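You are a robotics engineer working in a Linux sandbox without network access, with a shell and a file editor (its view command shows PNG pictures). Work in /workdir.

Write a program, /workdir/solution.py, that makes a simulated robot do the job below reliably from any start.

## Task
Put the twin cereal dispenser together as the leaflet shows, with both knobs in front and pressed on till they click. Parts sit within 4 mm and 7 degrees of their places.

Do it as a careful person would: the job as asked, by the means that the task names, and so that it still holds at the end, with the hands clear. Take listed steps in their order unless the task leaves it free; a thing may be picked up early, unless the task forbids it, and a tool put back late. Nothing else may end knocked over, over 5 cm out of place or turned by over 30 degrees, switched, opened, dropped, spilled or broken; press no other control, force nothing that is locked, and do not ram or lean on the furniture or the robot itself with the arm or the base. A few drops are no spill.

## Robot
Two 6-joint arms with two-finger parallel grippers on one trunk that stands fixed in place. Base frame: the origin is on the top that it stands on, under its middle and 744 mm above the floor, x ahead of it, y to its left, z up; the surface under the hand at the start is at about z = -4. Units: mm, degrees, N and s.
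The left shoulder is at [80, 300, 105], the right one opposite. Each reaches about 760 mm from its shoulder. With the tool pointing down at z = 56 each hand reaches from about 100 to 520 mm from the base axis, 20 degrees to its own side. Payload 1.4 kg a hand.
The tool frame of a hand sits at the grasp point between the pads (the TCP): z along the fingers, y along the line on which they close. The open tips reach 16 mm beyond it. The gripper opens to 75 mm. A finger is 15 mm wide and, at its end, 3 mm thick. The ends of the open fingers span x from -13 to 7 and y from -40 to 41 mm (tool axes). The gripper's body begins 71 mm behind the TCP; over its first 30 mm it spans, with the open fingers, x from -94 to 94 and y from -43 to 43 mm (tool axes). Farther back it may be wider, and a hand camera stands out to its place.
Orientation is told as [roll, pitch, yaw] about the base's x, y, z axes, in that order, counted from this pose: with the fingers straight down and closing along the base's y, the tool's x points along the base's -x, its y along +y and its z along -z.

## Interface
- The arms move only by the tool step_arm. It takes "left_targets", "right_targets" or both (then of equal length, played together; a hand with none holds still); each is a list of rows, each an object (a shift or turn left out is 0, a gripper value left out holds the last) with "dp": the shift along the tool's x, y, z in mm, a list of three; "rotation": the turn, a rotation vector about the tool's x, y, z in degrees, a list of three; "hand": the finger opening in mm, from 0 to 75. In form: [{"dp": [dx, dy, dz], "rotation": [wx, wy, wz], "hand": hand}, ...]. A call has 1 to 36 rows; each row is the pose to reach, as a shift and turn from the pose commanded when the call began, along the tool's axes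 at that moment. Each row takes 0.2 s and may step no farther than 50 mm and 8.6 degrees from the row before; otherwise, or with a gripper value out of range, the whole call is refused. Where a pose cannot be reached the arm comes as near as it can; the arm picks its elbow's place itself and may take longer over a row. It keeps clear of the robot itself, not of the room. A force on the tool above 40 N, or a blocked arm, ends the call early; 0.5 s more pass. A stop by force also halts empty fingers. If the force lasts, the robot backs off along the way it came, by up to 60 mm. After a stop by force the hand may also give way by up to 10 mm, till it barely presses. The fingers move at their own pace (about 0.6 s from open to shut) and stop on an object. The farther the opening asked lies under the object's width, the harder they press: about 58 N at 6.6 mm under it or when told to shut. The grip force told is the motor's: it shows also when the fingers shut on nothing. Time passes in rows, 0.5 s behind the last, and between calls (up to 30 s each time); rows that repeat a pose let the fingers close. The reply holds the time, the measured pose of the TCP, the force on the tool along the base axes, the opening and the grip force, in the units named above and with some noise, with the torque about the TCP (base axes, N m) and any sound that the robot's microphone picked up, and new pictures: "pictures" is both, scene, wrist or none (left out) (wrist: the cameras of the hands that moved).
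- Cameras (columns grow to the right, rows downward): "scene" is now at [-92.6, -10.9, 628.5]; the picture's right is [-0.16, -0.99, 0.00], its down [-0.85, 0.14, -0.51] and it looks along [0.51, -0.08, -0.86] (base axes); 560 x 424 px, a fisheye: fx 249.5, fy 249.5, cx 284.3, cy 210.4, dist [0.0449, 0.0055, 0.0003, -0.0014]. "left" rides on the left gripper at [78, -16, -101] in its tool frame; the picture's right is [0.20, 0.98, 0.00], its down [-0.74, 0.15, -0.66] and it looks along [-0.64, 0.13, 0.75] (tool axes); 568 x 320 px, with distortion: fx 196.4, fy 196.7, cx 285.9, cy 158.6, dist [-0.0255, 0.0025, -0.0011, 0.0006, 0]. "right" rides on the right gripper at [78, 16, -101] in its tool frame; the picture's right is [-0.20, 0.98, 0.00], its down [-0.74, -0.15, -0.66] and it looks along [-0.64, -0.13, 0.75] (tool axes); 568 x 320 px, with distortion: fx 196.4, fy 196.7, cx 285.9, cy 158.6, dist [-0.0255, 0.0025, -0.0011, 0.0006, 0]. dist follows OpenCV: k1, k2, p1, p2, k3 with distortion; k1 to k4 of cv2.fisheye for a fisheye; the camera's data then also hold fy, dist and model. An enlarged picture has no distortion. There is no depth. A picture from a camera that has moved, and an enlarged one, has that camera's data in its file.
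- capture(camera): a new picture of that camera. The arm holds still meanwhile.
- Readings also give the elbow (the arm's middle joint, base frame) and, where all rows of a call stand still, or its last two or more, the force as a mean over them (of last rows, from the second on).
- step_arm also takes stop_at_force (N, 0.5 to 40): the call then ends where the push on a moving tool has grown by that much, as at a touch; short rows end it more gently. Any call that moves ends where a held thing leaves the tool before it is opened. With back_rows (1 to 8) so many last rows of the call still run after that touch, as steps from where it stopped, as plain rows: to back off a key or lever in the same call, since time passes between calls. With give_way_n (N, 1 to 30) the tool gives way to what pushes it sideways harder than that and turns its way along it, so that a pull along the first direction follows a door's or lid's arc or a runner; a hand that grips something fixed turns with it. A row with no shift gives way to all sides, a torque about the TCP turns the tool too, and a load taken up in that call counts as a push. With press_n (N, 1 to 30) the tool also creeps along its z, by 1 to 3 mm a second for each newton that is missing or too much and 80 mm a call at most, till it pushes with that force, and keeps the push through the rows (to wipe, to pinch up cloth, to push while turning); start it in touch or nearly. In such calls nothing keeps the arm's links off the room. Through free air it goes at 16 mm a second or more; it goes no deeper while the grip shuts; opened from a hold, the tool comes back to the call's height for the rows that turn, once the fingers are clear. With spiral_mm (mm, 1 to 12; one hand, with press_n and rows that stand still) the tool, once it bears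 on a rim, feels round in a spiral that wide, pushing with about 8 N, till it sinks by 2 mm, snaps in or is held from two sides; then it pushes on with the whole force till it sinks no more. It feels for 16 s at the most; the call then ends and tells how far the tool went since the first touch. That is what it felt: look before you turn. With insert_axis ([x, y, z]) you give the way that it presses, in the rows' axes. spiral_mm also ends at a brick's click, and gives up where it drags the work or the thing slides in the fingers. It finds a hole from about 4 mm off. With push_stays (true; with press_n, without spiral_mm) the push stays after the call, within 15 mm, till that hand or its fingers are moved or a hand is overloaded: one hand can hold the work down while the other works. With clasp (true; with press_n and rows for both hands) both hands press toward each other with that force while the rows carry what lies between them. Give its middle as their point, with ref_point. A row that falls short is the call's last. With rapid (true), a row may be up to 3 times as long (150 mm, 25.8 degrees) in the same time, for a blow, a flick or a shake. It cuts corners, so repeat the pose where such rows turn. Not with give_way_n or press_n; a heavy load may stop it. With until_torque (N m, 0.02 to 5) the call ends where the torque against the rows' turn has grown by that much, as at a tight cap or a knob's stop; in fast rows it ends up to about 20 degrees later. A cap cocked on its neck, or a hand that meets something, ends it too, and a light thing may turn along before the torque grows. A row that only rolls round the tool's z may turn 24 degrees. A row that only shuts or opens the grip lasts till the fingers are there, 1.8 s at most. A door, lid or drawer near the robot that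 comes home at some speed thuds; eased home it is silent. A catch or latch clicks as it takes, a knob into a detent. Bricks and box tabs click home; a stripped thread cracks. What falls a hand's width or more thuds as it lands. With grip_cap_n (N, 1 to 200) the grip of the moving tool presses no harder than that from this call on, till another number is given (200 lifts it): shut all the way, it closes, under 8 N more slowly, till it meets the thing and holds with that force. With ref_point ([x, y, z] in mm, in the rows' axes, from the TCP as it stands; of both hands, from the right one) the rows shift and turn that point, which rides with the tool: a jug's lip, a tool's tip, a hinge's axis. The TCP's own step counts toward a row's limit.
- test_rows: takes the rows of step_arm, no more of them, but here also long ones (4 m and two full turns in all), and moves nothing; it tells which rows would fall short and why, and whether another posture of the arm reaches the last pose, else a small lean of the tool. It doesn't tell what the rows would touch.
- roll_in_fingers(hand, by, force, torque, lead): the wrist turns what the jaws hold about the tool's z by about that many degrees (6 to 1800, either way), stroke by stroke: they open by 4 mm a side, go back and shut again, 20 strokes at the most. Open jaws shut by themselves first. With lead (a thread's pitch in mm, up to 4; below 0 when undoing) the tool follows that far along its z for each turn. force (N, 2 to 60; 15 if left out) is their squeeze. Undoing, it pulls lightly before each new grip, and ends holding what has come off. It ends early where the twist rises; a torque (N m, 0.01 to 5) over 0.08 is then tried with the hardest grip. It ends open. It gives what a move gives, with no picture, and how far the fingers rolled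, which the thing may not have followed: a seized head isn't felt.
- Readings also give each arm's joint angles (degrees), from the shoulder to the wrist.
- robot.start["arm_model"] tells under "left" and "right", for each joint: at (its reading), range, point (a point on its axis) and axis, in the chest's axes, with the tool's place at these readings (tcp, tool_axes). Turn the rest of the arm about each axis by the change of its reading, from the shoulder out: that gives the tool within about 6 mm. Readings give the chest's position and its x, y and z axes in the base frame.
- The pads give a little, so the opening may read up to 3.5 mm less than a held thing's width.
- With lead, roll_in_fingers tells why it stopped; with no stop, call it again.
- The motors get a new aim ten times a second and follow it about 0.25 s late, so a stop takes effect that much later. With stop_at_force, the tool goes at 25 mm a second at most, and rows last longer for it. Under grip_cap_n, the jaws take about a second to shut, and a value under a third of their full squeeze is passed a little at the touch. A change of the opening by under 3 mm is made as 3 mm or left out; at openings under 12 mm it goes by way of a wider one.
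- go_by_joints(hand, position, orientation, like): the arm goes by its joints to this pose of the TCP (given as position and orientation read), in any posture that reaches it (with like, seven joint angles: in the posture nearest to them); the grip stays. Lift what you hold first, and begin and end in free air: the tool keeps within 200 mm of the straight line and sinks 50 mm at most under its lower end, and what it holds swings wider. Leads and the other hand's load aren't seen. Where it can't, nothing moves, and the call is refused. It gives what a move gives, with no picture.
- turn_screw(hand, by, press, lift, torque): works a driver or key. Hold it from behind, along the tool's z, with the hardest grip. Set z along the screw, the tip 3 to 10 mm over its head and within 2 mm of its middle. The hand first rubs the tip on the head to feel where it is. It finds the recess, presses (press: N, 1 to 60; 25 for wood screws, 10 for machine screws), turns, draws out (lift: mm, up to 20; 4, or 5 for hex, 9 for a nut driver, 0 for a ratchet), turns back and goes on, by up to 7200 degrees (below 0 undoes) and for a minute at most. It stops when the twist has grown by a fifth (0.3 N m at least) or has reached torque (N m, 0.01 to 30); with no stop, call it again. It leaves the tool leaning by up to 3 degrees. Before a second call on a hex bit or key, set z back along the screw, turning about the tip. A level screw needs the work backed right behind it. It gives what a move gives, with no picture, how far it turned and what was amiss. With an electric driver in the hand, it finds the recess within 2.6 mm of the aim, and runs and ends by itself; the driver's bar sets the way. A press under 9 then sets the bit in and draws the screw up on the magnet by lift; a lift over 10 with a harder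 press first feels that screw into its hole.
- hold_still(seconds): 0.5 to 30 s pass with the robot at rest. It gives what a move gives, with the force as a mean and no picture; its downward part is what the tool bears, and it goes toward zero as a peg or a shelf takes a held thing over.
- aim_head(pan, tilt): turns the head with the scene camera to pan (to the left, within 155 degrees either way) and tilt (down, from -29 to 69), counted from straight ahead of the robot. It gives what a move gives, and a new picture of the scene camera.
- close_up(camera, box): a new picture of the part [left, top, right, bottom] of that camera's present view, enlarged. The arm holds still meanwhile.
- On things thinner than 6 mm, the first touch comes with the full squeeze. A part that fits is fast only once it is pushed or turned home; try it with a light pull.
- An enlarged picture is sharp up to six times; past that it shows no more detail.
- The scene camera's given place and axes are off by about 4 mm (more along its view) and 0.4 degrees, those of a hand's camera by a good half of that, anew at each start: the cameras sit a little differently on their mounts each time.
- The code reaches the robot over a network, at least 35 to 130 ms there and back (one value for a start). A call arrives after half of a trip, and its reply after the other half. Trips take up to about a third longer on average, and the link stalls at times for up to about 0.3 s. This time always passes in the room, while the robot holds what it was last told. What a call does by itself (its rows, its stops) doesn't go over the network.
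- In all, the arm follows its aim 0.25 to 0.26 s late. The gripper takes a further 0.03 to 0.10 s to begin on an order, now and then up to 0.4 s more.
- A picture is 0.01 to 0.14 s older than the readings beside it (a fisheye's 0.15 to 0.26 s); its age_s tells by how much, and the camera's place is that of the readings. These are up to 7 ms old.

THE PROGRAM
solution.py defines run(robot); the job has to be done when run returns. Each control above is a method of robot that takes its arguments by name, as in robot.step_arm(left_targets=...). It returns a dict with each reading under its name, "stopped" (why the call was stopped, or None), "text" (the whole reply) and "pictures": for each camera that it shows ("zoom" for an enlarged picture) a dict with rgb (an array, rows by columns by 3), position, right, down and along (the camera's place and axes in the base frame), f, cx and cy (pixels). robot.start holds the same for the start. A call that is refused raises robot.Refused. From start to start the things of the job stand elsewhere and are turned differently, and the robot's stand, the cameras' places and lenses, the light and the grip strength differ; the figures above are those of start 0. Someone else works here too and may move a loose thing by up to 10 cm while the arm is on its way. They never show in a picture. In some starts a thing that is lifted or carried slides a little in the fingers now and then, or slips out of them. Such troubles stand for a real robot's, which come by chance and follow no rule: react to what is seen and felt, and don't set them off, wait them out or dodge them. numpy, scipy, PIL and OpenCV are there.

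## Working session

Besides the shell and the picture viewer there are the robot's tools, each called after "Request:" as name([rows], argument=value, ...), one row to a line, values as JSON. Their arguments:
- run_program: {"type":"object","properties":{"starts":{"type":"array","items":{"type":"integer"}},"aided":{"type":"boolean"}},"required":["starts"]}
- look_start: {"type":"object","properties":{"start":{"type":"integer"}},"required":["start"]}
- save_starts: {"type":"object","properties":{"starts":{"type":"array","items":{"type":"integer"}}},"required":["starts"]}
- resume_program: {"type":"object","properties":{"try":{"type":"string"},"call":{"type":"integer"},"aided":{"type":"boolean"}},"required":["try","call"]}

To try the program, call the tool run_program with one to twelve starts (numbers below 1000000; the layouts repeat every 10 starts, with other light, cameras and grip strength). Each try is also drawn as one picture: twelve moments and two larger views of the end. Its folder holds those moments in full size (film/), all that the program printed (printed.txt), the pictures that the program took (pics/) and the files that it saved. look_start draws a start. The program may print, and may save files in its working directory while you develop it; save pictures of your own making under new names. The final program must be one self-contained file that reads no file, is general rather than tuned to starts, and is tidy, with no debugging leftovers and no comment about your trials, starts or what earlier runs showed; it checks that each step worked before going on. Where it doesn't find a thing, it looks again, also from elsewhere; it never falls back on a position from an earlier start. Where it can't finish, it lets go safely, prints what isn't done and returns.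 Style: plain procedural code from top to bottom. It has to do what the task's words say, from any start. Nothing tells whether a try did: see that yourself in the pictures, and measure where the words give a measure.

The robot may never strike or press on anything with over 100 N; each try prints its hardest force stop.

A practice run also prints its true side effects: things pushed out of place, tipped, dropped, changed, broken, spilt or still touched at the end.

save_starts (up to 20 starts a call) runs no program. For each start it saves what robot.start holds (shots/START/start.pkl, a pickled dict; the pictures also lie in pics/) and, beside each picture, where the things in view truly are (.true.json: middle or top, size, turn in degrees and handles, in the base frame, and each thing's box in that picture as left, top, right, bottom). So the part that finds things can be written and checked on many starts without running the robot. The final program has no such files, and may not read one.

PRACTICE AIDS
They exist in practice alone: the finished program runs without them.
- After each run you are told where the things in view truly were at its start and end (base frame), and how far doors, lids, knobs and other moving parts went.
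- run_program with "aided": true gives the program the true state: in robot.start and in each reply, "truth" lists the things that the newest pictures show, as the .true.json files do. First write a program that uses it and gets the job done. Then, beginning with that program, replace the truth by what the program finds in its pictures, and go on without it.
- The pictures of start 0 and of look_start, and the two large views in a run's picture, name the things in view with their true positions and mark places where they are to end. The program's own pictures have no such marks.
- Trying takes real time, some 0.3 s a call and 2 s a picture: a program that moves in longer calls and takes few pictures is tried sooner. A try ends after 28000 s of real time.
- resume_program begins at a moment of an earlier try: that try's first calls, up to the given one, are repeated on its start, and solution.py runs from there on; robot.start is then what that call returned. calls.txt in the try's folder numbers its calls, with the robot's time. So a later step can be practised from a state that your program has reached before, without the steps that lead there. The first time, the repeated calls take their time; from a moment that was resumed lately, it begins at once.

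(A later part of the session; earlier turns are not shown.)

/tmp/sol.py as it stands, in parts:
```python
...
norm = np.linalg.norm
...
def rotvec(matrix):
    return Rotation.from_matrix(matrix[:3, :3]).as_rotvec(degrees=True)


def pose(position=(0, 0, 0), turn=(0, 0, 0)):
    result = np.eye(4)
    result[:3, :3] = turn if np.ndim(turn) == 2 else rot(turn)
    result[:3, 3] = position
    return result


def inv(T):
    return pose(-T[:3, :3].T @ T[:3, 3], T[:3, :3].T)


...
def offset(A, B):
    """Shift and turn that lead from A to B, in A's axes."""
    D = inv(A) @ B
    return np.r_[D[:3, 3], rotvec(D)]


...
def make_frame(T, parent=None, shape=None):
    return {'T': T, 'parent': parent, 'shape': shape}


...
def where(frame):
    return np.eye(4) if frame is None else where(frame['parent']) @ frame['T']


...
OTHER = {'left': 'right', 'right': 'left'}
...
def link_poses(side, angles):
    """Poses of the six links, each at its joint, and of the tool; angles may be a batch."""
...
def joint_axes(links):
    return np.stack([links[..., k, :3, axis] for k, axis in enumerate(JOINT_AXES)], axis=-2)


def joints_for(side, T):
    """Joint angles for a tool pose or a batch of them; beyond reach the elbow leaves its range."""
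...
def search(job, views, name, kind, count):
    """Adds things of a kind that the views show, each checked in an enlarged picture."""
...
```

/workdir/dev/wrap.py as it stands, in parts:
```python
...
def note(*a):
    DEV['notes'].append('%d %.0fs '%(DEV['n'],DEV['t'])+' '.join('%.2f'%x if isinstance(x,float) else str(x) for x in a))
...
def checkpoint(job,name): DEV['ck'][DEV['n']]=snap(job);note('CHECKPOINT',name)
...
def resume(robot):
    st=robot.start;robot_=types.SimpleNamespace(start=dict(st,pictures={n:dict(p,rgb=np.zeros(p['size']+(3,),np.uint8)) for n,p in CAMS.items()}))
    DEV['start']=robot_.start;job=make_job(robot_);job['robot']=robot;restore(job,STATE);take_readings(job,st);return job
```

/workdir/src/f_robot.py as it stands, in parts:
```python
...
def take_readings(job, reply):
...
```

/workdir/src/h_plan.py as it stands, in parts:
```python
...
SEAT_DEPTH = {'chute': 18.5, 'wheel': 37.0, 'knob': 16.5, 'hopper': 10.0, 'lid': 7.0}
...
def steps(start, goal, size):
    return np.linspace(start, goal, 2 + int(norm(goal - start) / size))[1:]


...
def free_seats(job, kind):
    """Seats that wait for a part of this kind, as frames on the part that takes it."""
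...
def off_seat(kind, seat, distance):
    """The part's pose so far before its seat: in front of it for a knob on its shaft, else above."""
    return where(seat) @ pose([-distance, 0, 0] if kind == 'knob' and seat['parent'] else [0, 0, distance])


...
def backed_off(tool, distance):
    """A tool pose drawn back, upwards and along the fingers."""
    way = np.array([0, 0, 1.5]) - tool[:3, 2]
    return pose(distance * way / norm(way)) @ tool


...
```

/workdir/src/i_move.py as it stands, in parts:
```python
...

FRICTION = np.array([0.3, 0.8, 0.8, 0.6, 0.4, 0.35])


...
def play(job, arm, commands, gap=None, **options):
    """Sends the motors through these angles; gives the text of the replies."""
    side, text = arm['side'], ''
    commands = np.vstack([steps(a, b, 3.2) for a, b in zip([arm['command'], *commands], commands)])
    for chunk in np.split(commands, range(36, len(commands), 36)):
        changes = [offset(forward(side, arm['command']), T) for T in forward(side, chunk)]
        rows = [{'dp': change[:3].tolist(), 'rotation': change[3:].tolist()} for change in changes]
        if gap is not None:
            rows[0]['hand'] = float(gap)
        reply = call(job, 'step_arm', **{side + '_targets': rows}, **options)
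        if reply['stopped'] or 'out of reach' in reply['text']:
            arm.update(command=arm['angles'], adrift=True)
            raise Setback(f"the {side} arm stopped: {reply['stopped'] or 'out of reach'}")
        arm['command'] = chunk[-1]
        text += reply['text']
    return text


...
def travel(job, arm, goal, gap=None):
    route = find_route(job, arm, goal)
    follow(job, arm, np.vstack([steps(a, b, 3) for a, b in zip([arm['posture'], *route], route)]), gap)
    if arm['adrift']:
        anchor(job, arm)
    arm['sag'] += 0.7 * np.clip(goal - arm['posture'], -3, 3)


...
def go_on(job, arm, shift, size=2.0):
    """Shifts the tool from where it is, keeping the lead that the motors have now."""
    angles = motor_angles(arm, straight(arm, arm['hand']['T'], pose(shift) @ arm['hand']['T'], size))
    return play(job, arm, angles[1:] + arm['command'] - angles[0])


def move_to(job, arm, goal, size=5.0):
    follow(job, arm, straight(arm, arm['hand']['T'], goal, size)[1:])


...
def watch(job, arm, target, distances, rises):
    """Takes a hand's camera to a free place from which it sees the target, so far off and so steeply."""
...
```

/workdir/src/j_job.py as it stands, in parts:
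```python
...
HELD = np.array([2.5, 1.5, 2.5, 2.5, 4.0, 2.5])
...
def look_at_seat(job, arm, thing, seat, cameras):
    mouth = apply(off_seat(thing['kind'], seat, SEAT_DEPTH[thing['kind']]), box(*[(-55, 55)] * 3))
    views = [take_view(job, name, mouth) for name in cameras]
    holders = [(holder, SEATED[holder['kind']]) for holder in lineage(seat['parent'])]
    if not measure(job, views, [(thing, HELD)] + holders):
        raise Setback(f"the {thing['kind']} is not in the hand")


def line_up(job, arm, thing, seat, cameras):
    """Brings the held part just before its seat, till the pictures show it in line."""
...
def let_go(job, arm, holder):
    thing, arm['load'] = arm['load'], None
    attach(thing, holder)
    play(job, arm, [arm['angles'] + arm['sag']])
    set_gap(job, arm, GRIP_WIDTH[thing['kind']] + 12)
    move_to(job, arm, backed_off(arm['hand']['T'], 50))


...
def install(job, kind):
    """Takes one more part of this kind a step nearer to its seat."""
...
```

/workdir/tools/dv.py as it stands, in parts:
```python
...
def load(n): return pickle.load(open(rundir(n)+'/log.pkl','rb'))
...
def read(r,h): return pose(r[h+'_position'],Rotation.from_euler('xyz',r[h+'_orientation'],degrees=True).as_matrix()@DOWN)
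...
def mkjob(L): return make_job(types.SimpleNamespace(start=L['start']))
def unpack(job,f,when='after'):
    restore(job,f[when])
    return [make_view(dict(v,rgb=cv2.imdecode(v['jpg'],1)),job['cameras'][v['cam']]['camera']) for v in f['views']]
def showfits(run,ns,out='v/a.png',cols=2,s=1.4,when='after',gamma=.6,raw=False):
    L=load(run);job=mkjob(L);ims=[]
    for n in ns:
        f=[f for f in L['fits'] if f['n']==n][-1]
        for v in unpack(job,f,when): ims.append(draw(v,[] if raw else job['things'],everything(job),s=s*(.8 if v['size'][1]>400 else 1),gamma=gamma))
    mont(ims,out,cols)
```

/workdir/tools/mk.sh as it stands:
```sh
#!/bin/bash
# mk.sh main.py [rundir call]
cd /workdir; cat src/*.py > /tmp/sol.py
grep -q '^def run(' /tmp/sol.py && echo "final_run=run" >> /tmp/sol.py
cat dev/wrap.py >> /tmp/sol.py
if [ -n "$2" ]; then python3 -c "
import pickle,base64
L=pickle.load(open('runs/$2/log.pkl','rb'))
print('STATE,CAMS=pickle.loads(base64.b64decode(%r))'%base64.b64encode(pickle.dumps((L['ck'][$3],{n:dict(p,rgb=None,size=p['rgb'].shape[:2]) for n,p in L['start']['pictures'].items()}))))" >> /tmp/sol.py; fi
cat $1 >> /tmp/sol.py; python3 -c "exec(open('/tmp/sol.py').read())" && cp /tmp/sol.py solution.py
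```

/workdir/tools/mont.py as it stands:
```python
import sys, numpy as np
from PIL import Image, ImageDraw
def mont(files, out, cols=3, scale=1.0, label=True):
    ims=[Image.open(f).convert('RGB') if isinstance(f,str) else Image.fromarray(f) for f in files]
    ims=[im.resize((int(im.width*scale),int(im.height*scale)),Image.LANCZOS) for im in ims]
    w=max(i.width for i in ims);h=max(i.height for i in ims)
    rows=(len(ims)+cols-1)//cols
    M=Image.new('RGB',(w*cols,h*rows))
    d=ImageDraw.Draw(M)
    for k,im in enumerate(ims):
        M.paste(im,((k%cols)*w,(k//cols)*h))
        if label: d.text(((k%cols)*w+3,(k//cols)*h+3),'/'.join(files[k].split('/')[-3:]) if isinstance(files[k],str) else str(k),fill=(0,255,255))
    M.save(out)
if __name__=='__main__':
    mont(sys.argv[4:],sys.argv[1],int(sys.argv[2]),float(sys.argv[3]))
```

```bash
cd /workdir && cut -c1-150 runs/009_start0/notes.txt | sed 's/  */ /g' | grep -v glide | tail -32; python3 -c "
exec(open('tools/dv.py').read())
L=load(9);ns=[f['n'] for f in L['fits']];showfits(9,[ns[-4],ns[-1]],cols=3,s=1.1)"
```

```text
12 388s measure knob True 0.52 d [0.8 0. 0. 0. 0. 0.1] l[ 0. -0.1 -0.1 -0. -0. -0. ]
13 389s gap 0 36.90
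15 392s measure knob True 0.50 d [-0.5 -0.4 -0.2 -0.8 0.2 -0.2] l[ 1.3 0.6 -1. 0.1 0.2 0.1]
18 413s watch True
21 413s measure knob True 0.42 d [ 1.8 0.6 -0.7 0. 0.8 4.4] l[-0.6 -4.8 -4.1 0.5 -0.2 0.2] r[ 0.4 0.7 -1.3 -0.1 0.1 0.4]
25 417s measure knob True 0.44 d [ 0.8 -0.8 0. -0. -1.2 -3.1] l[ 0.5 0.4 -0.1 -0.1 0.1 -0.1] r[-0.2 -0.7 0.1 0.2 0. 0.1]
25 417s line_up knob [-5.23 -0.47 0.27 2.3 -1.39 -3.18]
31 424s measure knob True 0.44 d [ 0.1 -0.3 0.2 -0. 0.6 -0.3] l[-0.3 -0.3 -0.1 -0. -0.1 -0. ] r[-0. -0. 0.1 0. 0. 0. ]
31 424s line_up knob [ 0.66 -0.51 -0.02 -1.68 0.43 -0.29]
35 428s measure knob True 0.45 d [-0.4 0.1 -0.1 -0.2 -1. -0.2] l[ 0.2 -0.1 0.1 0. 0. 0. ] r[-0.1 0.1 0. -0. -0. 0. ]
35 428s line_up knob [ 0.27 -0.25 -0.35 -4.19 -0.05 -0.64]
39 431s measure knob True 0.44 d [ 0.1 0.1 -0.1 0.6 0.3 0.1] l[-0. -0.1 -0.2 0.1 -0.1 0. ] r[ 0.1 0. 0. 0. -0. -0. ]
39 431s line_up knob [ 1.11 0.96 0.43 -4.45 0.71 0.12]
46 441s measure knob True 0.44 d [ 0.1 0.1 -0.1 -0.4 1. 0.4] l[ 0.1 0.1 -0. 0. -0. -0. ] r[-0. -0. -0. 0. -0. -0.]
46 441s line_up knob [ 0.03 -0.48 -0.27 0.61 0.99 0.54]
46 441s CHECKPOINT lined
47 444s push [-14.84 0.54 -0.12 0.54 1.03 0.53] [-1. 0.3 -0.6]
48 445s push [-9.55 -0.41 0.13 0.49 1.05 0.42] [-1. -0.1 -0.4]
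51 445s measure knob True 0.43 d [-0. -0.1 0.1 0.3 -0.6 -0.4] l[-0.1 0.6 0.5 0. -0. 0.1] r[ 0.1 0. 0. -0. -0. -0. ]
51 445s seen [-8.26 0.24 0.05 0.67 0.35 -0.56]
51 445s CHECKPOINT pushed
52 448s push [-2.85 0.18 -0.13 0.73 0.45 -0.84] [-0.4 0.7 -0.9]
53 449s push [ 0.47 0.22 -0.57 0.77 0.56 -0.88] [-2.1 1.3 -0.1]
56 449s measure knob True 0.45 d [-0.2 -0.1 0.2 0.9 -1.3 0.6] l[-0. -0.4 -0.1 0.1 -0. -0. ] r[-0. -0. 0.1 -0. -0. -0. ]
56 449s seen [-0.61 -0.01 -0.01 1.85 -0.56 -0.7 ]
56 449s CHECKPOINT pushed
57 451s push [-0.1 0.51 0.21 1.89 -0.01 -1.3 ] [-5.5 1.2 1.6]
58 453s push [ 0.14 0.94 0.22 1.98 0.86 -1.73] [-8.7 1.7 1.9]
61 453s measure knob True 0.42 d [ 0.2 -0.1 -0.2 -0.1 0.7 -0.1] l[ 0.1 -0.5 -0.6 0.1 0.1 0. ] r[-0.1 0. 0.1 -0. -0. -0. ]
61 453s seen [-0.37 0.61 0.35 1.62 1.75 -2.05]
61 453s CHECKPOINT pushed
61 453s real 132 cpu 15
```

View /workdir/v/a.png

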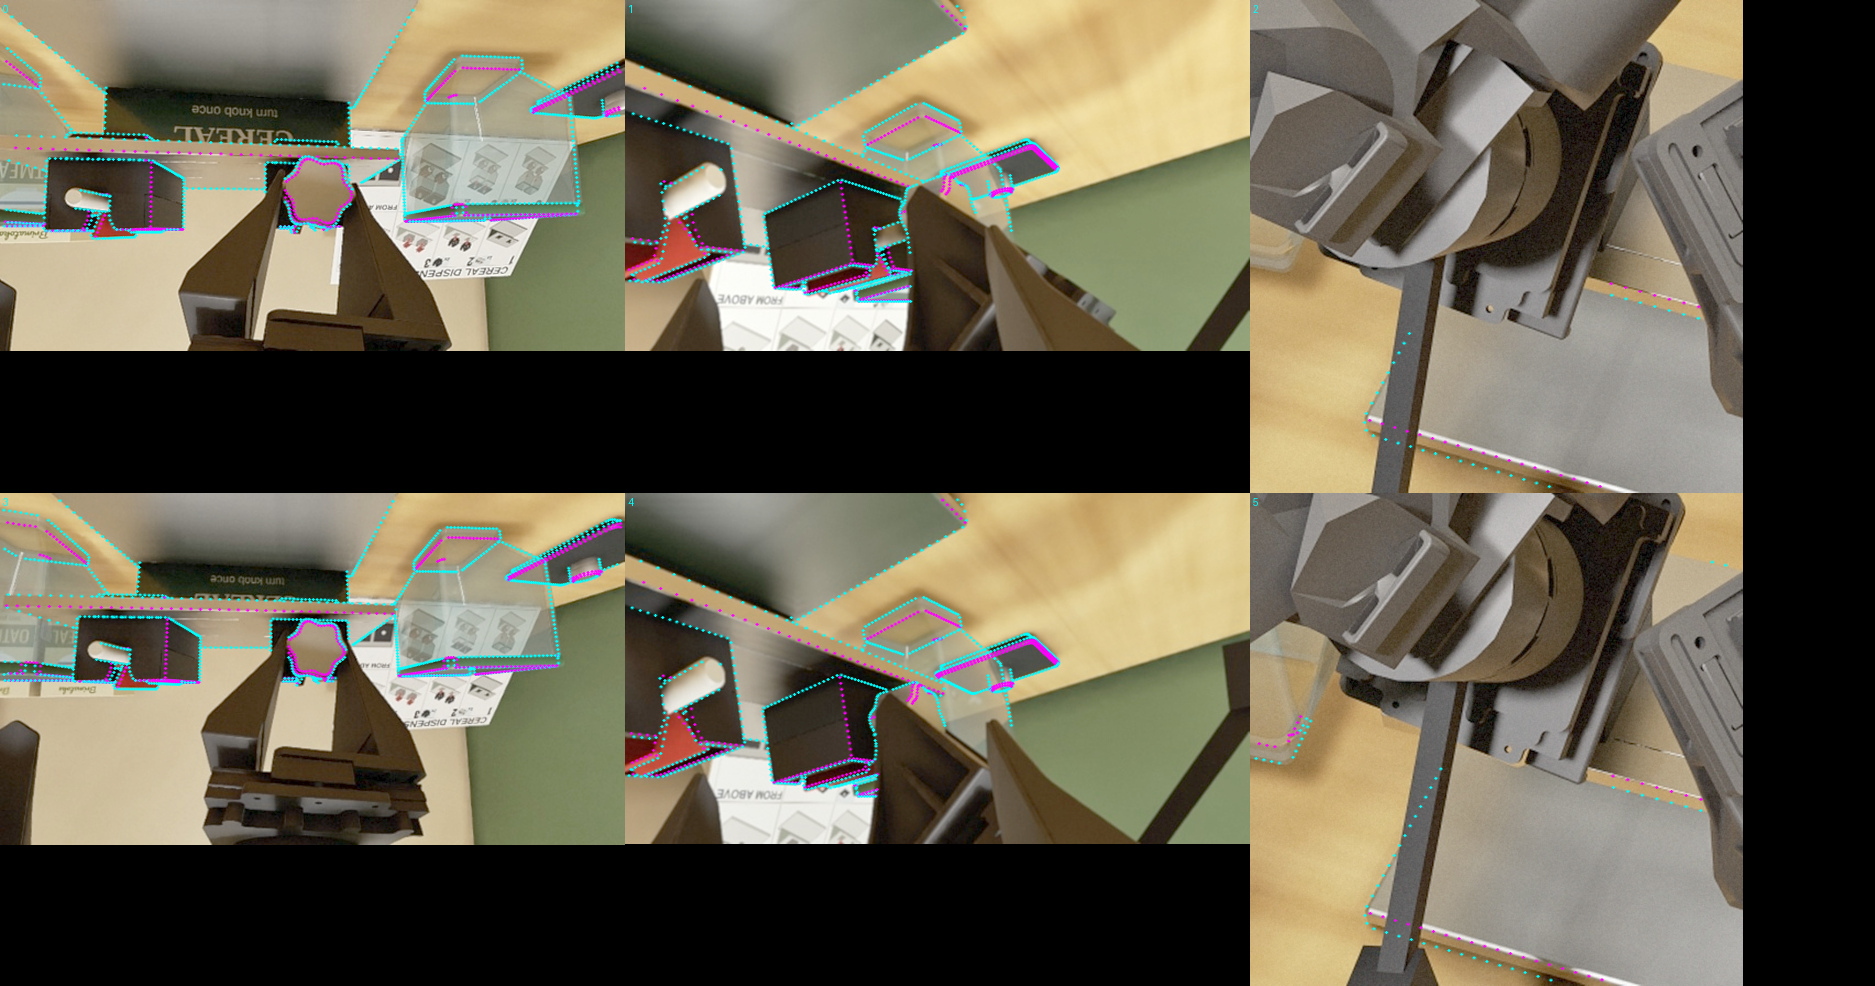

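```bash
cd /workdir && python3 -c "
exec(open('tools/dv.py').read())
for run in (8,9):
  L=load(run);seen=set(L['start'])|{'left joints allow a turn about the tool\'s z of'}
  for n,c,k,r,a in L['log']:
    for line in r['text'].split('\n'):
        key=line.split(':')[0]
        if key not in seen or 'click' in line or 'thud' in line: seen.add(key);print(run,n,line[:200])
"; tail -2 runs/009_start0/calls.txt
cat > dev/m3.py <<'EOF'
def dev_run(robot):
    job=resume(robot);arm=job['arms']['left'];thing=arm['load']
    wheel=max((t for t in job['things'] if t['kind']=='wheel'),key=lambda t:where(t)[1,3])
    seat=make_frame(pose([-47,0,0],[-rotvec(wheel['T'])[0],0,0]),wheel)
    for k in range(8):
        t=go_on(job,arm,where(job['things'][0])[:3,0]*4)
        note('push',offset(where(seat),where(thing)),arm['force'],[l for l in t.split('\n') if 'click' in l or 'sound' in l])
        if k%2: look_at_seat(job, arm, thing, seat, ['left','right']);note('seen',offset(where(seat),where(thing)),'chute',offset(pose([-8,64.5,94.5]),wheel['parent']['T']),job['things'][0]['T'][:2,3]);checkpoint(job,'pushed')
        if 'click' in t: break
EOF
tools/mk.sh dev/m3.py 009_start0 61
```

```text
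8 4 right joints allow a turn about the tool's z of: [120.0, -120.0]
8 8 2.61 times; it has an f, cx and cy of its own
8 9 2.96 times; it has an f, cx and cy of its own
8 10 2.49 times; it has an f, cx and cy of its own
8 11 4.55 times; it has an f, cx and cy of its own
8 12 8.37 times; it has an f, cx and cy of its own
8 16 6.14 times; it has an f, cx and cy of its own
8 17 7.19 times; it has an f, cx and cy of its own
8 18 8.28 times; it has an f, cx and cy of its own
8 23 2.79 times; it has an f, cx and cy of its own
8 24 taken
8 26 2.91 times; it has an f, cx and cy of its own
8 30 2.76 times; it has an f, cx and cy of its own
8 33 2.80 times; it has an f, cx and cy of its own
8 37 1.95 times; it has an f, cx and cy of its own
8 40 1.73 times; it has an f, cx and cy of its own
8 42 1.61 times; it has an f, cx and cy of its own
8 43 left_mean force: [-0.49, 0.11, 1.19]
8 43 right_mean force: [0.11, -0.78, -0.18]
8 45 1.79 times; it has an f, cx and cy of its own
8 48 1.87 times; it has an f, cx and cy of its own
8 50 1.76 times; it has an f, cx and cy of its own
8 52 1.68 times; it has an f, cx and cy of its own
8 55 1.67 times; it has an f, cx and cy of its own
8 62 1.96 times; it has an f, cx and cy of its own
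8 66 1.99 times; it has an f, cx and cy of its own
8 74 1.78 times; it has an f, cx and cy of its own
8 77 1.84 times; it has an f, cx and cy of its own
8 93 1.72 times; it has an f, cx and cy of its own
8 110 2.03 times; it has an f, cx and cy of its own
8 115 2.28 times; it has an f, cx and cy of its own
8 118 1.94 times; it has an f, cx and cy of its own
8 122 1.70 times; it has an f, cx and cy of its own
8 125 1.75 times; it has an f, cx and cy of its own
8 127 1.62 times; it has an f, cx and cy of its own
8 130 1.60 times; it has an f, cx and cy of its own
8 152 2.21 times; it has an f, cx and cy of its own
8 157 1.64 times; it has an f, cx and cy of its own
8 165 1.53 times; it has an f, cx and cy of its own
8 172 1.55 times; it has an f, cx and cy of its own
9 1 1.98 times; it has an f, cx and cy of its own
9 2 1.97 times; it has an f, cx and cy of its own
9 5 2.61 times; it has an f, cx and cy of its own
9 6 taken
9 10 2.51 times; it has an f, cx and cy of its own
9 12 2.54 times; it has an f, cx and cy of its own
9 13 left_mean force: [-0.31, -0.36, 1.12]
9 13 right_mean force: [0.15, -0.65, -0.06]
9 15 3.02 times; it has an f, cx and cy of its own
9 18 right joints allow a turn about the tool's z of: [110.0, -130.0]
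9 19 1.36 times; it has an f, cx and cy of its own
9 20 2.56 times; it has an f, cx and cy of its own
9 21 8.24 times; it has an f, cx and cy of its own
9 23 1.22 times; it has an f, cx and cy of its own
9 25 8.18 times; it has an f, cx and cy of its own
9 29 1.20 times; it has an f, cx and cy of its own
9 31 8.27 times; it has an f, cx and cy of its own
9 37 1.21 times; it has an f, cx and cy of its own
9 38 2.52 times; it has an f, cx and cy of its own
9 39 8.08 times; it has an f, cx and cy of its own
9 45 2.42 times; it has an f, cx and cy of its own
9 46 7.94 times; it has an f, cx and cy of its own
9 50 2.44 times; it has an f, cx and cy of its own
9 56 7.95 times; it has an f, cx and cy of its own
9 61 7.98 times; it has an f, cx and cy of its own
232 452.7 s close_up
233 452.8 s close_up
```

Request:
resume_program(try="009_start0", call=233, aided=true)

```text
start 0: the program ran to its end; ended at 466 s after 16 calls; force stops 0; side effects: cd knob0 is still touched; picture: runs/010_start0/film.png
truly, at the start (base frame, mm): dispenser stand middle [381.0, 75.0, 53.0], turned -99.0 degrees; dispenser chute middle [241.0, 307.0, 27.0], turned -138.0 degrees; paddle wheel middle [259.0, 401.0, 17.0], turned -76.0 degrees; cereal hopper middle [442.0, 312.0, 71.0], turned -94.0 degrees; hopper lid middle [459.0, 490.0, 13.0], turned -101.0 degrees; dispenser chute middle [140.0, 16.0, 27.0], turned -61.0 degrees; paddle wheel middle [222.0, -106.0, 17.0], turned -116.0 degrees; cereal hopper middle [389.0, -148.0, 71.0], turned -110.0 degrees; hopper lid middle [394.0, -343.0, 13.0], turned -85.0 degrees; dispenser knob middle [306.0, 492.0, 13.0], turned -114.0 degrees; dispenser knob middle [233.0, -220.0, 13.0], turned -130.0 degrees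; oatmeal box middle [639.0, -340.0, 81.0], turned -102.0 degrees; oatmeal box middle [609.0, -487.0, 81.0], turned -102.0 degrees; cereal dispenser leaflet middle [694.0, 391.0, 129.0], turned -100.0 degrees
truly, at the end (base frame, mm): dispenser stand middle [387.0, 75.0, 58.0], turned -99.0 degrees; dispenser chute middle [395.0, 138.0, 128.0], turned -100.0 degrees; paddle wheel middle [390.0, 140.0, 142.0], turned -99.0 degrees; cereal hopper middle [442.0, 312.0, 71.0], turned -94.0 degrees; hopper lid middle [459.0, 490.0, 13.0], turned -101.0 degrees; dispenser chute middle [375.0, 11.0, 128.0], turned 81.0 degrees; paddle wheel middle [368.0, 13.0, 142.0], turned -98.0 degrees; cereal hopper middle [389.0, -148.0, 71.0], turned -110.0 degrees; hopper lid middle [394.0, -343.0, 13.0], turned -85.0 degrees; dispenser knob middle [351.0, 147.0, 145.0], turned -101.0 degrees; dispenser knob middle [233.0, -220.0, 13.0], turned -130.0 degrees; cereal dispenser leaflet middle [694.0, 391.0, 129.0], turned -100.0 degrees
16 466s real 34 cpu 5
```

```bash
cd /workdir && cut -c1-170 runs/010_start0/notes.txt | sed 's/  */ /g' | grep -v 'glide\|CHECK' | tail -32
```

```text
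1 454s push [-0.41 1.15 0.27 9.3 2.37 -2.22] [-8.9 1.5 3.8] []
2 456s push [-0.11 1.28 0.23 9.52 2.93 -2.64] [-10.8 1.8 4.7] []
4 456s measure knob True 0.40 d [ 0.2 0. -0.1 0.1 -0.1 0.2] l[ 0.2 -0.2 -0.3 0.1 0. -0. ] r[-0.1 -0.1 0. 0. -0. -0. ]
4 456s seen [-0.02 0.79 0.53 9.19 3.24 -2.16] chute [-0.28 0.46 1.11 0.52 -0.01 0.55] [384.84 72.46]
5 458s push [ 0.42 1.31 0.45 9.2 3.74 -2.38] [-12.5 1.3 6.3] []
6 459s push [ 2.12 1.66 1.33 9.12 4.05 -2.47] [-15.3 1. 7.4] []
8 459s measure knob True 0.43 d [ 0. -0. 0. 0.1 0.2 -0. ] l[-0.1 -0.2 0. 0. -0.1 0. ] r[ 0.2 -0. -0.1 -0. -0. 0. ]
8 459s seen [ 0.11 0.91 0.91 10.05 4.01 -1.9 ] chute [-0.67 0.41 1.46 0.34 0.35 0.25] [386.74 72.58]
9 461s REPLY step_arm None {'heard': 'snap'}
9 461s push [ 2.71 1.11 2.38 10.04 4.13 -1.81] [-16. 0.8 9.8] []
10 462s push [ 7.11 1.57 4.77 9.78 3.99 -1.51] [-15.5 2.5 8.8] []
12 462s measure knob True 0.45 d [ 0.1 0.1 -0.3 -0.7 0.4 0.1] l[-0.5 0. -0.4 0. 0.1 0. ] r[ 0.1 -0.2 0.2 -0. -0. 0.1]
12 462s seen [ 6.32 0.06 3.02 16.03 4.59 -2.22] chute [-0.82 -0.15 2.86 -0.01 -0.1 2.32] [387.5 74.58]
13 464s push [ 9.48 0.12 4.86 15.92 4.41 -2. ] [-17.4 1.4 11.6] []
14 466s push [11.06 0.09 5.43 15.91 4.41 -2. ] [-17.9 2.5 12.1] []
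16 466s measure knob True 0.46 d [-0.4 0.2 -0. 0.7 -1.3 0.2] l[-0.4 0.2 -0.4 -0. 0. -0.1] r[ 0.2 0.2 -0.1 -0. -0. 0. ]
16 466s seen [ 7.18 -0.8 4.79 26.58 3.16 -1.77] chute [-1.33 -1.04 4.01 0.12 -0.42 3.31] [390.77 75.36]
16 466s real 34 cpu 5
```

```bash
cd /workdir && cat > dev/kp.py <<'EOF'
exec(open('/workdir/tools/dv.py').read())
h='left';X=[];Y=[]
for run,n0 in ((9,47),(10,0)):
  L=load(run)
  for (n,c,k,r,a),nxt in zip(L['log'],L['log'][1:]):
    if c=='step_arm' and h+'_targets' in k and n>=n0:
        q=a[h]['angles'];links=link_poses(h,q);ax=joint_axes(links)
        tau=np.cross(ax,(links[6,:3,3]-links[:6,:3,3])/1000)@r[h+'_wrist_force']+ax@r[h+'_wrist_torque']
        X.append(nxt[4][h]['command']-q);Y.append(-tau)
print(np.c_[X,Y]);X=np.radians(X);Y=np.array(Y)
for j in range(6):
    p=np.polyfit(X[:,j],Y[:,j],1);print(j+1,p,'res %.3f'%np.std(Y[:,j]-np.polyval(p,X[:,j])),'sd %.3f'%Y[:,j].std())
EOF
python3 dev/kp.py
```

```text
[[ 0.02  0.54 -0.91 -0.62  0.26  0.36  0.05 -0.14 -0.42 -0.27 -0.05  0.01]
 [ 0.11  0.38 -0.76 -0.62  0.20  0.39  0.15 -0.11 -0.30 -0.20 -0.10  0.03]
 [-0.04  0.30 -0.71 -0.56 -0.06  0.03 -0.14 -0.27 -0.54 -0.32  0.01 -0.03]
 [ 0.15  0.51 -0.87 -0.81  0.01  0.21  0.02  0.08 -0.53 -0.50 -0.01 -0.05]
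 [ 0.35  1.08 -0.88 -1.87 -0.44  0.15  0.53  0.76 -0.32 -0.72 -0.08 -0.01]
 [ 0.57  1.37 -0.60 -3.36 -0.87  0.37  0.94  1.00 -0.73 -1.21 -0.27 -0.01]
 [ 0.82  1.82 -0.70 -4.27 -1.00  0.49  0.95  1.55 -0.05 -1.02 -0.19  0.05]
 [ 1.09  2.09 -0.61 -5.25 -1.19  0.49  1.17  1.91 -0.05 -1.24 -0.24  0.06]
 [ 1.22  2.47 -0.65 -6.09 -1.45  0.62  1.57  2.46  0.37 -1.23 -0.32  0.07]
 [ 1.27  2.75 -0.48 -6.82 -1.66  0.76  2.05  2.93  0.41 -1.49 -0.49  0.14]
 [ 1.38  2.91 -0.19 -7.45 -1.60  0.99  2.17  3.70  1.21 -1.30 -0.41  0.18]
 [ 1.22  3.03  0.20 -7.77 -1.63  1.19  1.50  3.47  0.66 -1.62 -0.12  0.18]
 [ 1.29  3.34  0.32 -8.10 -1.45  1.46  2.07  4.28  1.43 -1.57 -0.30  0.23]
 [ 1.53  3.79  0.14 -8.46 -1.32  1.69  1.85  4.53  1.41 -1.73 -0.14  0.17]]
1 [80.90 -0.05] res 0.201 sd 0.802
2 [81.36 -0.80] res 0.201 sd 1.650
3 [ 88.72   0.92] res 0.349 sd 0.719
4 [ 9.48 -0.29] res 0.142 sd 0.513
5 [ 9.27 -0.05] res 0.092 sd 0.146
6 [ 9.56 -0.04] res 0.033 sd 0.087
```

```bash
cd /workdir && cat > tools/ed.py <<'EOF'
import re
def sub(f,a,b):
    p='/workdir/src/'+f;s=open(p).read();assert a in s,(f,a);open(p,'w').write(s.replace(a,b))
def redef(f,name,new):
    p='/workdir/src/'+f;s=open(p).read();a=s.index('def '+name+'(');m=re.search(r'\n\n\n(?=\S)',s[a:])
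    open(p,'w').write(s[:a]+(new.strip('\n')+(s[a+m.start():] if m else '\n') if new else s[a+m.end():] if m else ''))
EOF
python3 - <<'EOF'
exec(open('/workdir/tools/ed.py').read())
sub('i_move.py',"FRICTION = np.array([0.3, 0.8, 0.8, 0.6, 0.4, 0.35])\n","FRICTION = np.array([0.28, 0.7, 0.75, 0.58, 0.38, 0.3])\nSTIFFNESS = np.array([80.0, 80, 80, 10, 10, 10])\n")
sub('i_move.py',"def move_to(",'''def lead_for_force(arm, point, force):
    """How far the motors have to be led so that this point of the tool pushes with this force."""
    links = link_poses(arm['side'], arm['posture'])
    return np.degrees(np.cross(joint_axes(links), point - links[:6, :3, 3]) @ force / 1000 / STIFFNESS)


def move_to(''')
sub('i_move.py','''"""Sends the motors through these angles; gives the text of the replies."""
    side, text = arm['side'], \'\'''','''"""Sends the motors through these angles."""
    side = arm['side']''')
sub('i_move.py',"        text += reply['text']\n    return text\n","")
sub('i_move.py',"return play(","play(")
sub('f_robot.py',"    take_readings(job, reply)\n    return reply","    take_readings(job, reply)\n    job['heard'] += str(reply.get('heard', ''))\n    return reply")
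sub('f_robot.py',"'cameras': {},","'cameras': {}, 'heard': '',")
sub('h_plan.py',"def backed_off(tool, distance):","def backed_off(tool, distance, upwards=1.5):")
sub('h_plan.py',"[0, 0, 1.5]","[0, 0, upwards]")
sub('h_plan.py',"seats = [make_frame(pose(spot), holder) for holder","seats = [make_frame(pose(spot, [-rotvec(holder['T'])[0] if kind == 'knob' else 0, 0, 0]), holder) for holder")
sub('h_plan.py',"(x, y, 94.5)","(x, y, 95)")
sub('h_plan.py',"(11 * slope, 0, 8.5)","(11 * slope, 0, 7.5)")
sub('h_plan.py',"0, -6)]","0, -7)]")
sub('j_job.py',"HELD = np.array([2.5, 1.5, 2.5, 2.5, 4.0, 2.5])","""HELD = {'chute': [2, 0.7, 3.5, 0.7, 2.5, 0.7], 'wheel': [2, 0.7, 3.5, 3, 2.5, 0.7], 'knob': [2, 0.7, 3.5, 3, 1.5, 0.4],
        'hopper': [3, 2, 3.5, 1.5, 2, 0.7], 'lid': [2, 0.7, 3.5, 0.7, 2.5, 2]}""")
sub('j_job.py',"(thing, HELD)","(thing, HELD[thing['kind']])")
sub('j_job.py',"backed_off(arm['hand']['T'], 50))","backed_off(arm['hand']['T'], 50, 0.2 if holder else 1.5))")
redef('j_job.py','place','''
def press_on(job, arm, knob):
    """Pushes the knob ever harder, and downwards too so that the stand stays put, till it clicks."""
    rest, start = arm['angles'] + arm['sag'], where(knob)[:3, 3]
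    lead = lead_for_force(arm, start, job['things'][0]['T'][:3, :3] @ [1, 0, -0.9])
    for force in range(6, 29, 2):
        if 'snap' in job['heard'] or norm(where(knob)[:3, 3] - start) > 12:
            break
        play(job, arm, [rest + force * lead] * 3)
        note('press', force, where(knob)[:3, 3] - start, arm['force'])
    play(job, arm, steps(arm['command'], rest, 1))


def place(job, plan):
    arm, thing, seat = plan['arm'], plan['thing'], plan['seat']
    kind, cameras = thing['kind'], [arm['side']]
    travel(job, arm, joints_for(arm['side'], off_seat(kind, seat, SEAT_DEPTH[kind] + 20) @ inv(thing['T'])))
    if kind in ('hopper', 'lid'):
        cameras.append('scene')
        if watch(job, job['arms'][OTHER[arm['side']]], where(seat)[:3, 3], (220, 330), (0, 20)):
            cameras.append(OTHER[arm['side']])
    look_at_seat(job, arm, thing, seat, cameras)
    for attempt in range(3):
        line_up(job, arm, thing, seat, cameras)
        checkpoint(job, 'lined')
        job['heard'] = ''
        inwards = (where(seat) - off_seat(kind, seat, 1))[:3, 3]
        go_on(job, arm, inwards * (SEAT_DEPTH[kind] + 8))
        short = (where(seat) - where(thing))[:3, 3] @ inwards
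        note('down', kind, offset(where(seat), where(thing)), arm['force'])
        if short < 3:
            break
        move_to(job, arm, pose(-inwards * (SEAT_DEPTH[kind] + 10 - short)) @ arm['hand']['T'])
    if kind == 'knob':
        press_on(job, arm, thing)
    let_go(job, arm, seat['parent'])
    look_at_seat(job, arm, thing, seat, cameras)
    note('seated', kind, offset(where(seat), where(thing)))
''')
EOF
cat > dev/m3.py <<'EOF'
def dev_run(robot):
    job=resume(robot);arm=job['arms']['left'];thing=arm['load']
    wheel=max((t for t in job['things'] if t['kind']=='wheel'),key=lambda t:where(t)[1,3])
    press_on(job,arm,thing);let_go(job,arm,wheel)
    for kind in ('knob','hopper','lid'):
        for _ in range(4):
            checkpoint(job,kind)
            if free_seats(job,kind): install(job,kind)
EOF
tools/mk.sh dev/m3.py 009_start0 56
cat > tools/n.sh <<'EOF'
#!/bin/bash
cut -c1-170 /workdir/runs/$1*/notes.txt | sed 's/  */ /g;s/\[ /[/g' | grep -v "${2:-zzzz}"
EOF
chmod +x tools/n.sh
```

```text
(no output)
```

Request:
resume_program(try="009_start0", call=228, aided=true)

```text
start 0: the program ran to its end; ended at 814 s after 210 calls; force stops 0; side effects: none; picture: runs/011_start0/film.png
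truly, at the start (base frame, mm): dispenser stand middle [381.0, 75.0, 53.0], turned -99.0 degrees; dispenser chute middle [241.0, 307.0, 27.0], turned -138.0 degrees; paddle wheel middle [259.0, 401.0, 17.0], turned -76.0 degrees; cereal hopper middle [442.0, 312.0, 71.0], turned -94.0 degrees; hopper lid middle [459.0, 490.0, 13.0], turned -101.0 degrees; dispenser chute middle [140.0, 16.0, 27.0], turned -61.0 degrees; paddle wheel middle [222.0, -106.0, 17.0], turned -116.0 degrees; cereal hopper middle [389.0, -148.0, 71.0], turned -110.0 degrees; hopper lid middle [394.0, -343.0, 13.0], turned -85.0 degrees; dispenser knob middle [306.0, 492.0, 13.0], turned -114.0 degrees; dispenser knob middle [233.0, -220.0, 13.0], turned -130.0 degrees; oatmeal box middle [639.0, -340.0, 81.0], turned -102.0 degrees; oatmeal box middle [609.0, -487.0, 81.0], turned -102.0 degrees; cereal dispenser leaflet middle [694.0, 391.0, 129.0], turned -100.0 degrees
truly, at the end (base frame, mm): dispenser stand middle [382.0, 75.0, 53.0], turned -99.0 degrees; dispenser chute middle [384.0, 139.0, 122.0], turned -99.0 degrees; paddle wheel middle [378.0, 140.0, 136.0], turned -99.0 degrees; cereal hopper middle [409.0, 135.0, 223.0], turned -98.0 degrees; hopper lid middle [459.0, 490.0, 13.0], turned -101.0 degrees; dispenser chute middle [365.0, 13.0, 122.0], turned 81.0 degrees; paddle wheel middle [359.0, 14.0, 136.0], turned -99.0 degrees; cereal hopper middle [365.0, 12.0, 220.0], turned -99.0 degrees; dispenser knob middle [339.0, 146.0, 136.0], turned -99.0 degrees; dispenser knob middle [319.0, 20.0, 136.0], turned -99.0 degrees
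 line 1192, in run
    try: dev_run(robot)
         ~~~~~~~^^^^^^^
  File "solution.py", line 1211, in dev_run
    if free_seats(job,kind): install(job,kind)
                             ~~~~~~~^^^^^^^^^^
  File "solution.py", line 1131, in install
    (place if plan['seat']['parent'] else put_down)(job, plan)
    ~~~~~~~~~~~~~~~~~~~~~~~~~~~~~~~~~~~~~~~~~~~~~~~^^^^^^^^^^^
  File "solution.py", line 1088, in place
    look_at_seat(job, arm, thing, seat, cameras)
    ~~~~~~~~~~~~^^^^^^^^^^^^^^^^^^^^^^^^^^^^^^^^
  File "solution.py", line 1029, in look_at_seat
    raise Setback(f"the {thing['kind']} is not in the hand")
<run_path>.Setback: the hopper is not in the hand

210 814s real 476 cpu 24
```

```bash
cd /workdir && tools/n.sh 011 'glide\|measure knob' | tail -75
```

```text
60 577s measure hopper True 0.71 d [0.2 -0.9 0. 0. 0. -0.9] l[-0. 0.1 -0.6 -0. 0.2 -0.3]
61 579s gap 0 2.70
63 582s measure hopper True 0.70 d [-1. 0.6 -2.5 -0.5 2.2 -0.3] l[0.1 0.6 1.1 -0. 0. 0.1]
68 594s measure hopper True 0.49 d [-0.6 -1.6 2.8 0.3 -2.4 -1. ] l[-0.2 -2.8 4.8 -0.9 -0.3 -0.4] r[-0.8 -1. 1.7 -0.4 0.1 0.6]
73 600s measure hopper True 0.47 d [-0.9 -0.3 -0. -0.2 0.2 -0.1] l[0.3 0.4 -1.1 0.2 -0. -0.1] r[0.2 -0.2 -0.1 0.1 0. 0. ]
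73 600s line_up hopper [-2.32 -0.63 7.41 -0.47 0.11 0.02]
78 605s measure hopper True 0.48 d [1.8 0.3 -0.1 0.1 -0.1 -0.3] l[0.5 -0.2 -0.3 0. 0.1 0.1] r[0. -0.1 -0.1 0. 0. 0. ]
78 605s line_up hopper [1.05 -0.11 0.24 0.11 -0.03 -0.64]
87 620s measure hopper True 0.48 d [0.1 0. 0. -0. -0.1 0.2] l[0. 0.6 -0.3 -0. 0. -0.1] r[-0.2 -0. 0.1 -0. -0. -0. ]
87 620s line_up hopper [-0.39 0.18 -0.04 0.05 0.28 0.28]
87 620s CHECKPOINT lined
88 623s down hopper [0.29 0.16 8.25 -1.05 -1.22 0.25] [-0.6 -0.2 3.3]
93 627s measure hopper True 0.49 d [-2.1 -0.1 0.2 0.1 0.1 0.2] l[-0.6 -0.1 -1.6 0.3 -0.2 -0.2] r[-0. 0. 0.1 0. 0. 0. ]
93 627s line_up hopper [-2.94 -0.64 8.57 -0.26 -0.33 0.05]
102 641s measure hopper True 0.51 d [3.4 0.6 -5.2 0. -0.9 0.3] l[0.7 -0.4 -2.8 0.3 -0.1 0.1] r[0.1 -0. -0.1 0. 0. -0. ]
102 641s line_up hopper [0.53 0.35 -3.49 -0.16 -0.07 0.09]
112 658s measure hopper True 0.52 d [0.2 0.2 -0.1 0.1 0. -0. ] l[0. 0.3 -0.4 0. -0. -0.1] r[-0.1 0.1 0.1 0. -0. -0. ]
112 658s line_up hopper [-0.65 -0.01 0.01 0.13 -0.43 -0.25]
112 658s CHECKPOINT lined
113 662s down hopper [-1.01 -1.29 2.84 -0.71 -1.04 -0.4 ] [1.5 -1.3 2.7]
115 664s gap 15.50 16.00
119 666s measure hopper True 0.46 d [0.4 -0.2 -0. 0.3 0.3 0.2] l[-0.3 0.4 -0.7 0.1 -0.1 0.4] r[0.1 0.1 -0.1 -0. -0. -0. ]
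119 666s seated hopper [-0.62 -1.49 2.81 -0.42 -0.75 -0.19]
119 666s CHECKPOINT hopper
122 682s plan hopper left 13.57 32.00 45.00 [386.67 138.45 147.57]
124 686s measure hopper True 0.50 d [1. -2.8 0. 0. 0. 0.8] l[-4.3 -0.1 1.9 0.2 0.4 -0.5]
126 690s measure hopper True 0.57 d [-0.9 2.3 0. 0. 0. 0.1] l[0.4 4.4 1. -0.1 -0. -0.4]
129 696s measure hopper True 0.71 d [-1. -0.1 0. 0. 0. -0.6] l[0.1 0.2 0. 0.1 0.1 -0. ]
130 697s gap 0 2.70
132 700s measure hopper True 0.75 d [-0.9 -0.3 0. -0.3 0.2 -0.5] l[0.4 -0. 1. 0.1 -0. 0.1]
139 719s measure hopper True 0.49 d [0.1 0.5 -0.1 0.2 -0. 0.1] l[1.1 -0.2 -3. 0.2 0.1 -0.2] r[0.5 1.7 0.2 -0.2 0.3 -0.1]
144 724s measure hopper True 0.45 d [0.2 -0.6 -0.1 -0.2 -0. -0.4] l[1.1 -1.1 0. 0.1 0.2 0. ] r[-0.1 -0. 0.2 0. 0. 0.1]
144 724s line_up hopper [-1.38 -0.6 5.84 0.02 0.27 -0.46]
152 736s measure hopper True 0.46 d [1.3 0.1 -0.1 -0.1 -0.1 0.2] l[0.8 -0.2 -0.2 0. 0. -0.1] r[-0.1 0.2 0.2 0.1 0. 0. ]
152 736s line_up hopper [0.49 0.07 -0.2 -0.07 -0.14 0.19]
152 736s CHECKPOINT lined
153 739s down hopper [3.26 -1.23 11.19 -0.74 -2.8 -0.01] [-1.5 0.2 5.4]
158 743s measure hopper True 0.44 d [-1.5 -0.1 0.1 0.1 0.2 -0.1] l[0.1 0. 0.1 0. 0.1 -0. ] r[0. 0.1 -0. 0. 0. -0. ]
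158 743s line_up hopper [-2.05 0.29 7.24 0.09 0.42 -0.21]
169 761s measure hopper True 0.46 d [0.3 0.2 -0. 0.1 -0.1 0. ] l[-0.2 0.3 0.5 -0. 0. 0. ] r[0. 0. -0. 0. 0. -0.]
169 761s line_up hopper [0.49 -0.09 -0.24 0.09 -0.02 0.22]
169 761s CHECKPOINT lined
170 764s down hopper [2.35 -0.78 10.73 -0.53 -2.38 0.21] [-0.6 -0.9 3.9]
175 768s measure hopper True 0.44 d [1.1 0.2 -0.1 -0.1 -0. 0. ] l[-0.1 -0.2 -0.3 0.1 -0. 0.1] r[0. 0.1 -0. 0. -0. 0. ]
175 768s line_up hopper [0.07 0.15 7.12 -0.05 0.08 -0.11]
179 771s measure hopper True 0.46 d [-1.1 -0.2 0.1 0.1 0.1 -0.1] l[-0.3 0.2 0.3 0.1 -0. 0. ] r[-0. -0. -0.1 -0. 0. 0. ]
179 771s line_up hopper [-0.82 -0.08 -0.38 0.18 0.15 0.18]
185 778s measure hopper True 0.47 d [1.2 0.1 -0.1 -0.2 -0.1 0.2] l[0.6 0.2 0.5 -0.1 0.1 -0.1] r[-0. 0.1 0. 0. 0. 0. ]
185 778s line_up hopper [1.13 0.48 -0.85 -0.3 -0.01 0.01]
195 795s measure hopper True 0.46 d [-1. -0.3 0.1 0.1 0.1 -0.2] l[-0.7 -0.2 -0.5 0. -0.1 0. ] r[-0.1 -0.1 0. 0. 0. -0. ]
195 795s line_up hopper [-0.8 -0.71 1.3 0.06 0.16 -0.04]
202 804s measure hopper True 0.46 d [1. 0.4 -0.1 0. -0.1 0.2] l[0.4 -0.1 0.1 0. 0. 0. ] r[-0. -0. 0. -0. 0. 0.]
202 804s line_up hopper [1.13 0.03 -0.54 0.15 -0.16 0.34]
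202 804s CHECKPOINT lined
203 808s down hopper [3.19 -1.6 11.01 -0.69 -2.84 0.23] [0. 0.2 3.8]
206 811s gap 15.50 16.00
210 814s measure hopper False 0.17 d [0. 0. 0. 0. 0. 0.]
210 814s EXC Traceback (most recent call last):
 File "solution.py", line 1192, in run
 try: dev_run(robot)
 ~~~~~~~^^^^^^^
 File "solution.py", line 1211, in dev_run
 if free_seats(job,kind): install(job,kind)
 ~~~~~~~^^^^^^^^^^
 File "solution.py", line 1131, in install
 (place if plan['seat']['parent'] else put_down)(job, plan)
 ~~~~~~~~~~~~~~~~~~~~~~~~~~~~~~~~~~~~~~~~~~~~~~~^^^^^^^^^^^
 File "solution.py", line 1088, in place
 look_at_seat(job, arm, thing, seat, cameras)
 ~~~~~~~~~~~~^^^^^^^^^^^^^^^^^^^^^^^^^^^^^^^^
 File "solution.py", line 1029, in look_at_seat
 raise Setback(f"the {thing['kind']} is not in the hand")
<run_path>.Setback: the hopper is not in the hand

210 814s real 476 cpu 24
```

```bash
cd /workdir && tools/n.sh 011 'glide\|measure' | head -30; python3 -c "
exec(open('tools/dv.py').read())
showfits(11,[87,169],cols=3,s=1.15)
L=load(11);job=mkjob(L);ims=[]
for n,k in ((87,2),(169,2),(119,2),(169,0)):
    f=[f for f in L['fits'] if f['n']==n][-1];ims.append(cv2.resize(unpack(job,f)[k]['rgb'],None,fx=1.6,fy=1.6,interpolation=cv2.INTER_CUBIC)[::-1,::-1].copy())
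mont(ims,'v/b.png',2)"
```

```text
1 450s press 6 [0.19 0.27 -0.41] [-3.5 0.9 3.9]
2 452s press 8 [0.32 0.35 -0.53] [-5.5 0.1 3.4]
3 453s press 10 [0.52 0.27 -0.61] [-6.7 1.3 5.9]
4 454s press 12 [0.72 0.37 -0.61] [-8.6 1. 7.1]
5 455s press 14 [1.02 0.46 -1.01] [-11.3 1.9 10.2]
6 456s press 16 [1.12 0.55 -1.6 ] [-12. 2.4 10.6]
7 457s press 18 [1.71 0.55 -2.67] [-14.2 2.4 12.7]
8 458s REPLY step_arm None {'heard': 'snap'}
8 458s press 20 [2.68 0.42 -2.89] [-16.4 3.4 13.6]
11 463s gap 50.40 50.20
12 466s CHECKPOINT knob
14 480s plan knob left 12.00 6.24 45.00 [320.27 17.64 141.92]
23 501s gap 0 37.20
30 514s line_up knob [-6.52 -0.09 1.98 -4.23 0.38 0.25]
37 526s line_up knob [0.07 -0.15 0.3 -0.23 -0.14 0.08]
37 526s CHECKPOINT lined
38 530s down knob [-2.7 0.46 0.58 0.22 0.88 -1.07] [-5.1 2. 1.6]
39 531s press 6 [-0.11 0.09 -0.41] [-5.7 1.5 2.1]
40 532s press 8 [-0.64 0.52 -1.54] [-7.2 1.1 4. ]
41 534s press 10 [-0.57 0.52 -2.23] [-7.8 0.9 6.6]
42 535s press 12 [-0.08 0.71 -2.32] [-9. 1.7 8. ]
43 536s press 14 [0.55 0.77 -2.95] [-10.9 2.2 9.6]
44 537s press 16 [1.03 0.86 -3.15] [-13. 2.3 11.3]
45 538s REPLY step_arm None {'heard': 'snap'}
45 538s press 18 [2.06 1.2 -3.1 ] [-17.9 4.4 13.7]
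48 543s gap 50.40 50.20
50 546s seated knob [-2.92 -0.04 1.81 -0.55 0.42 -0.86]
50 546s CHECKPOINT knob
50 546s CHECKPOINT knob
50 546s CHECKPOINT knob
```

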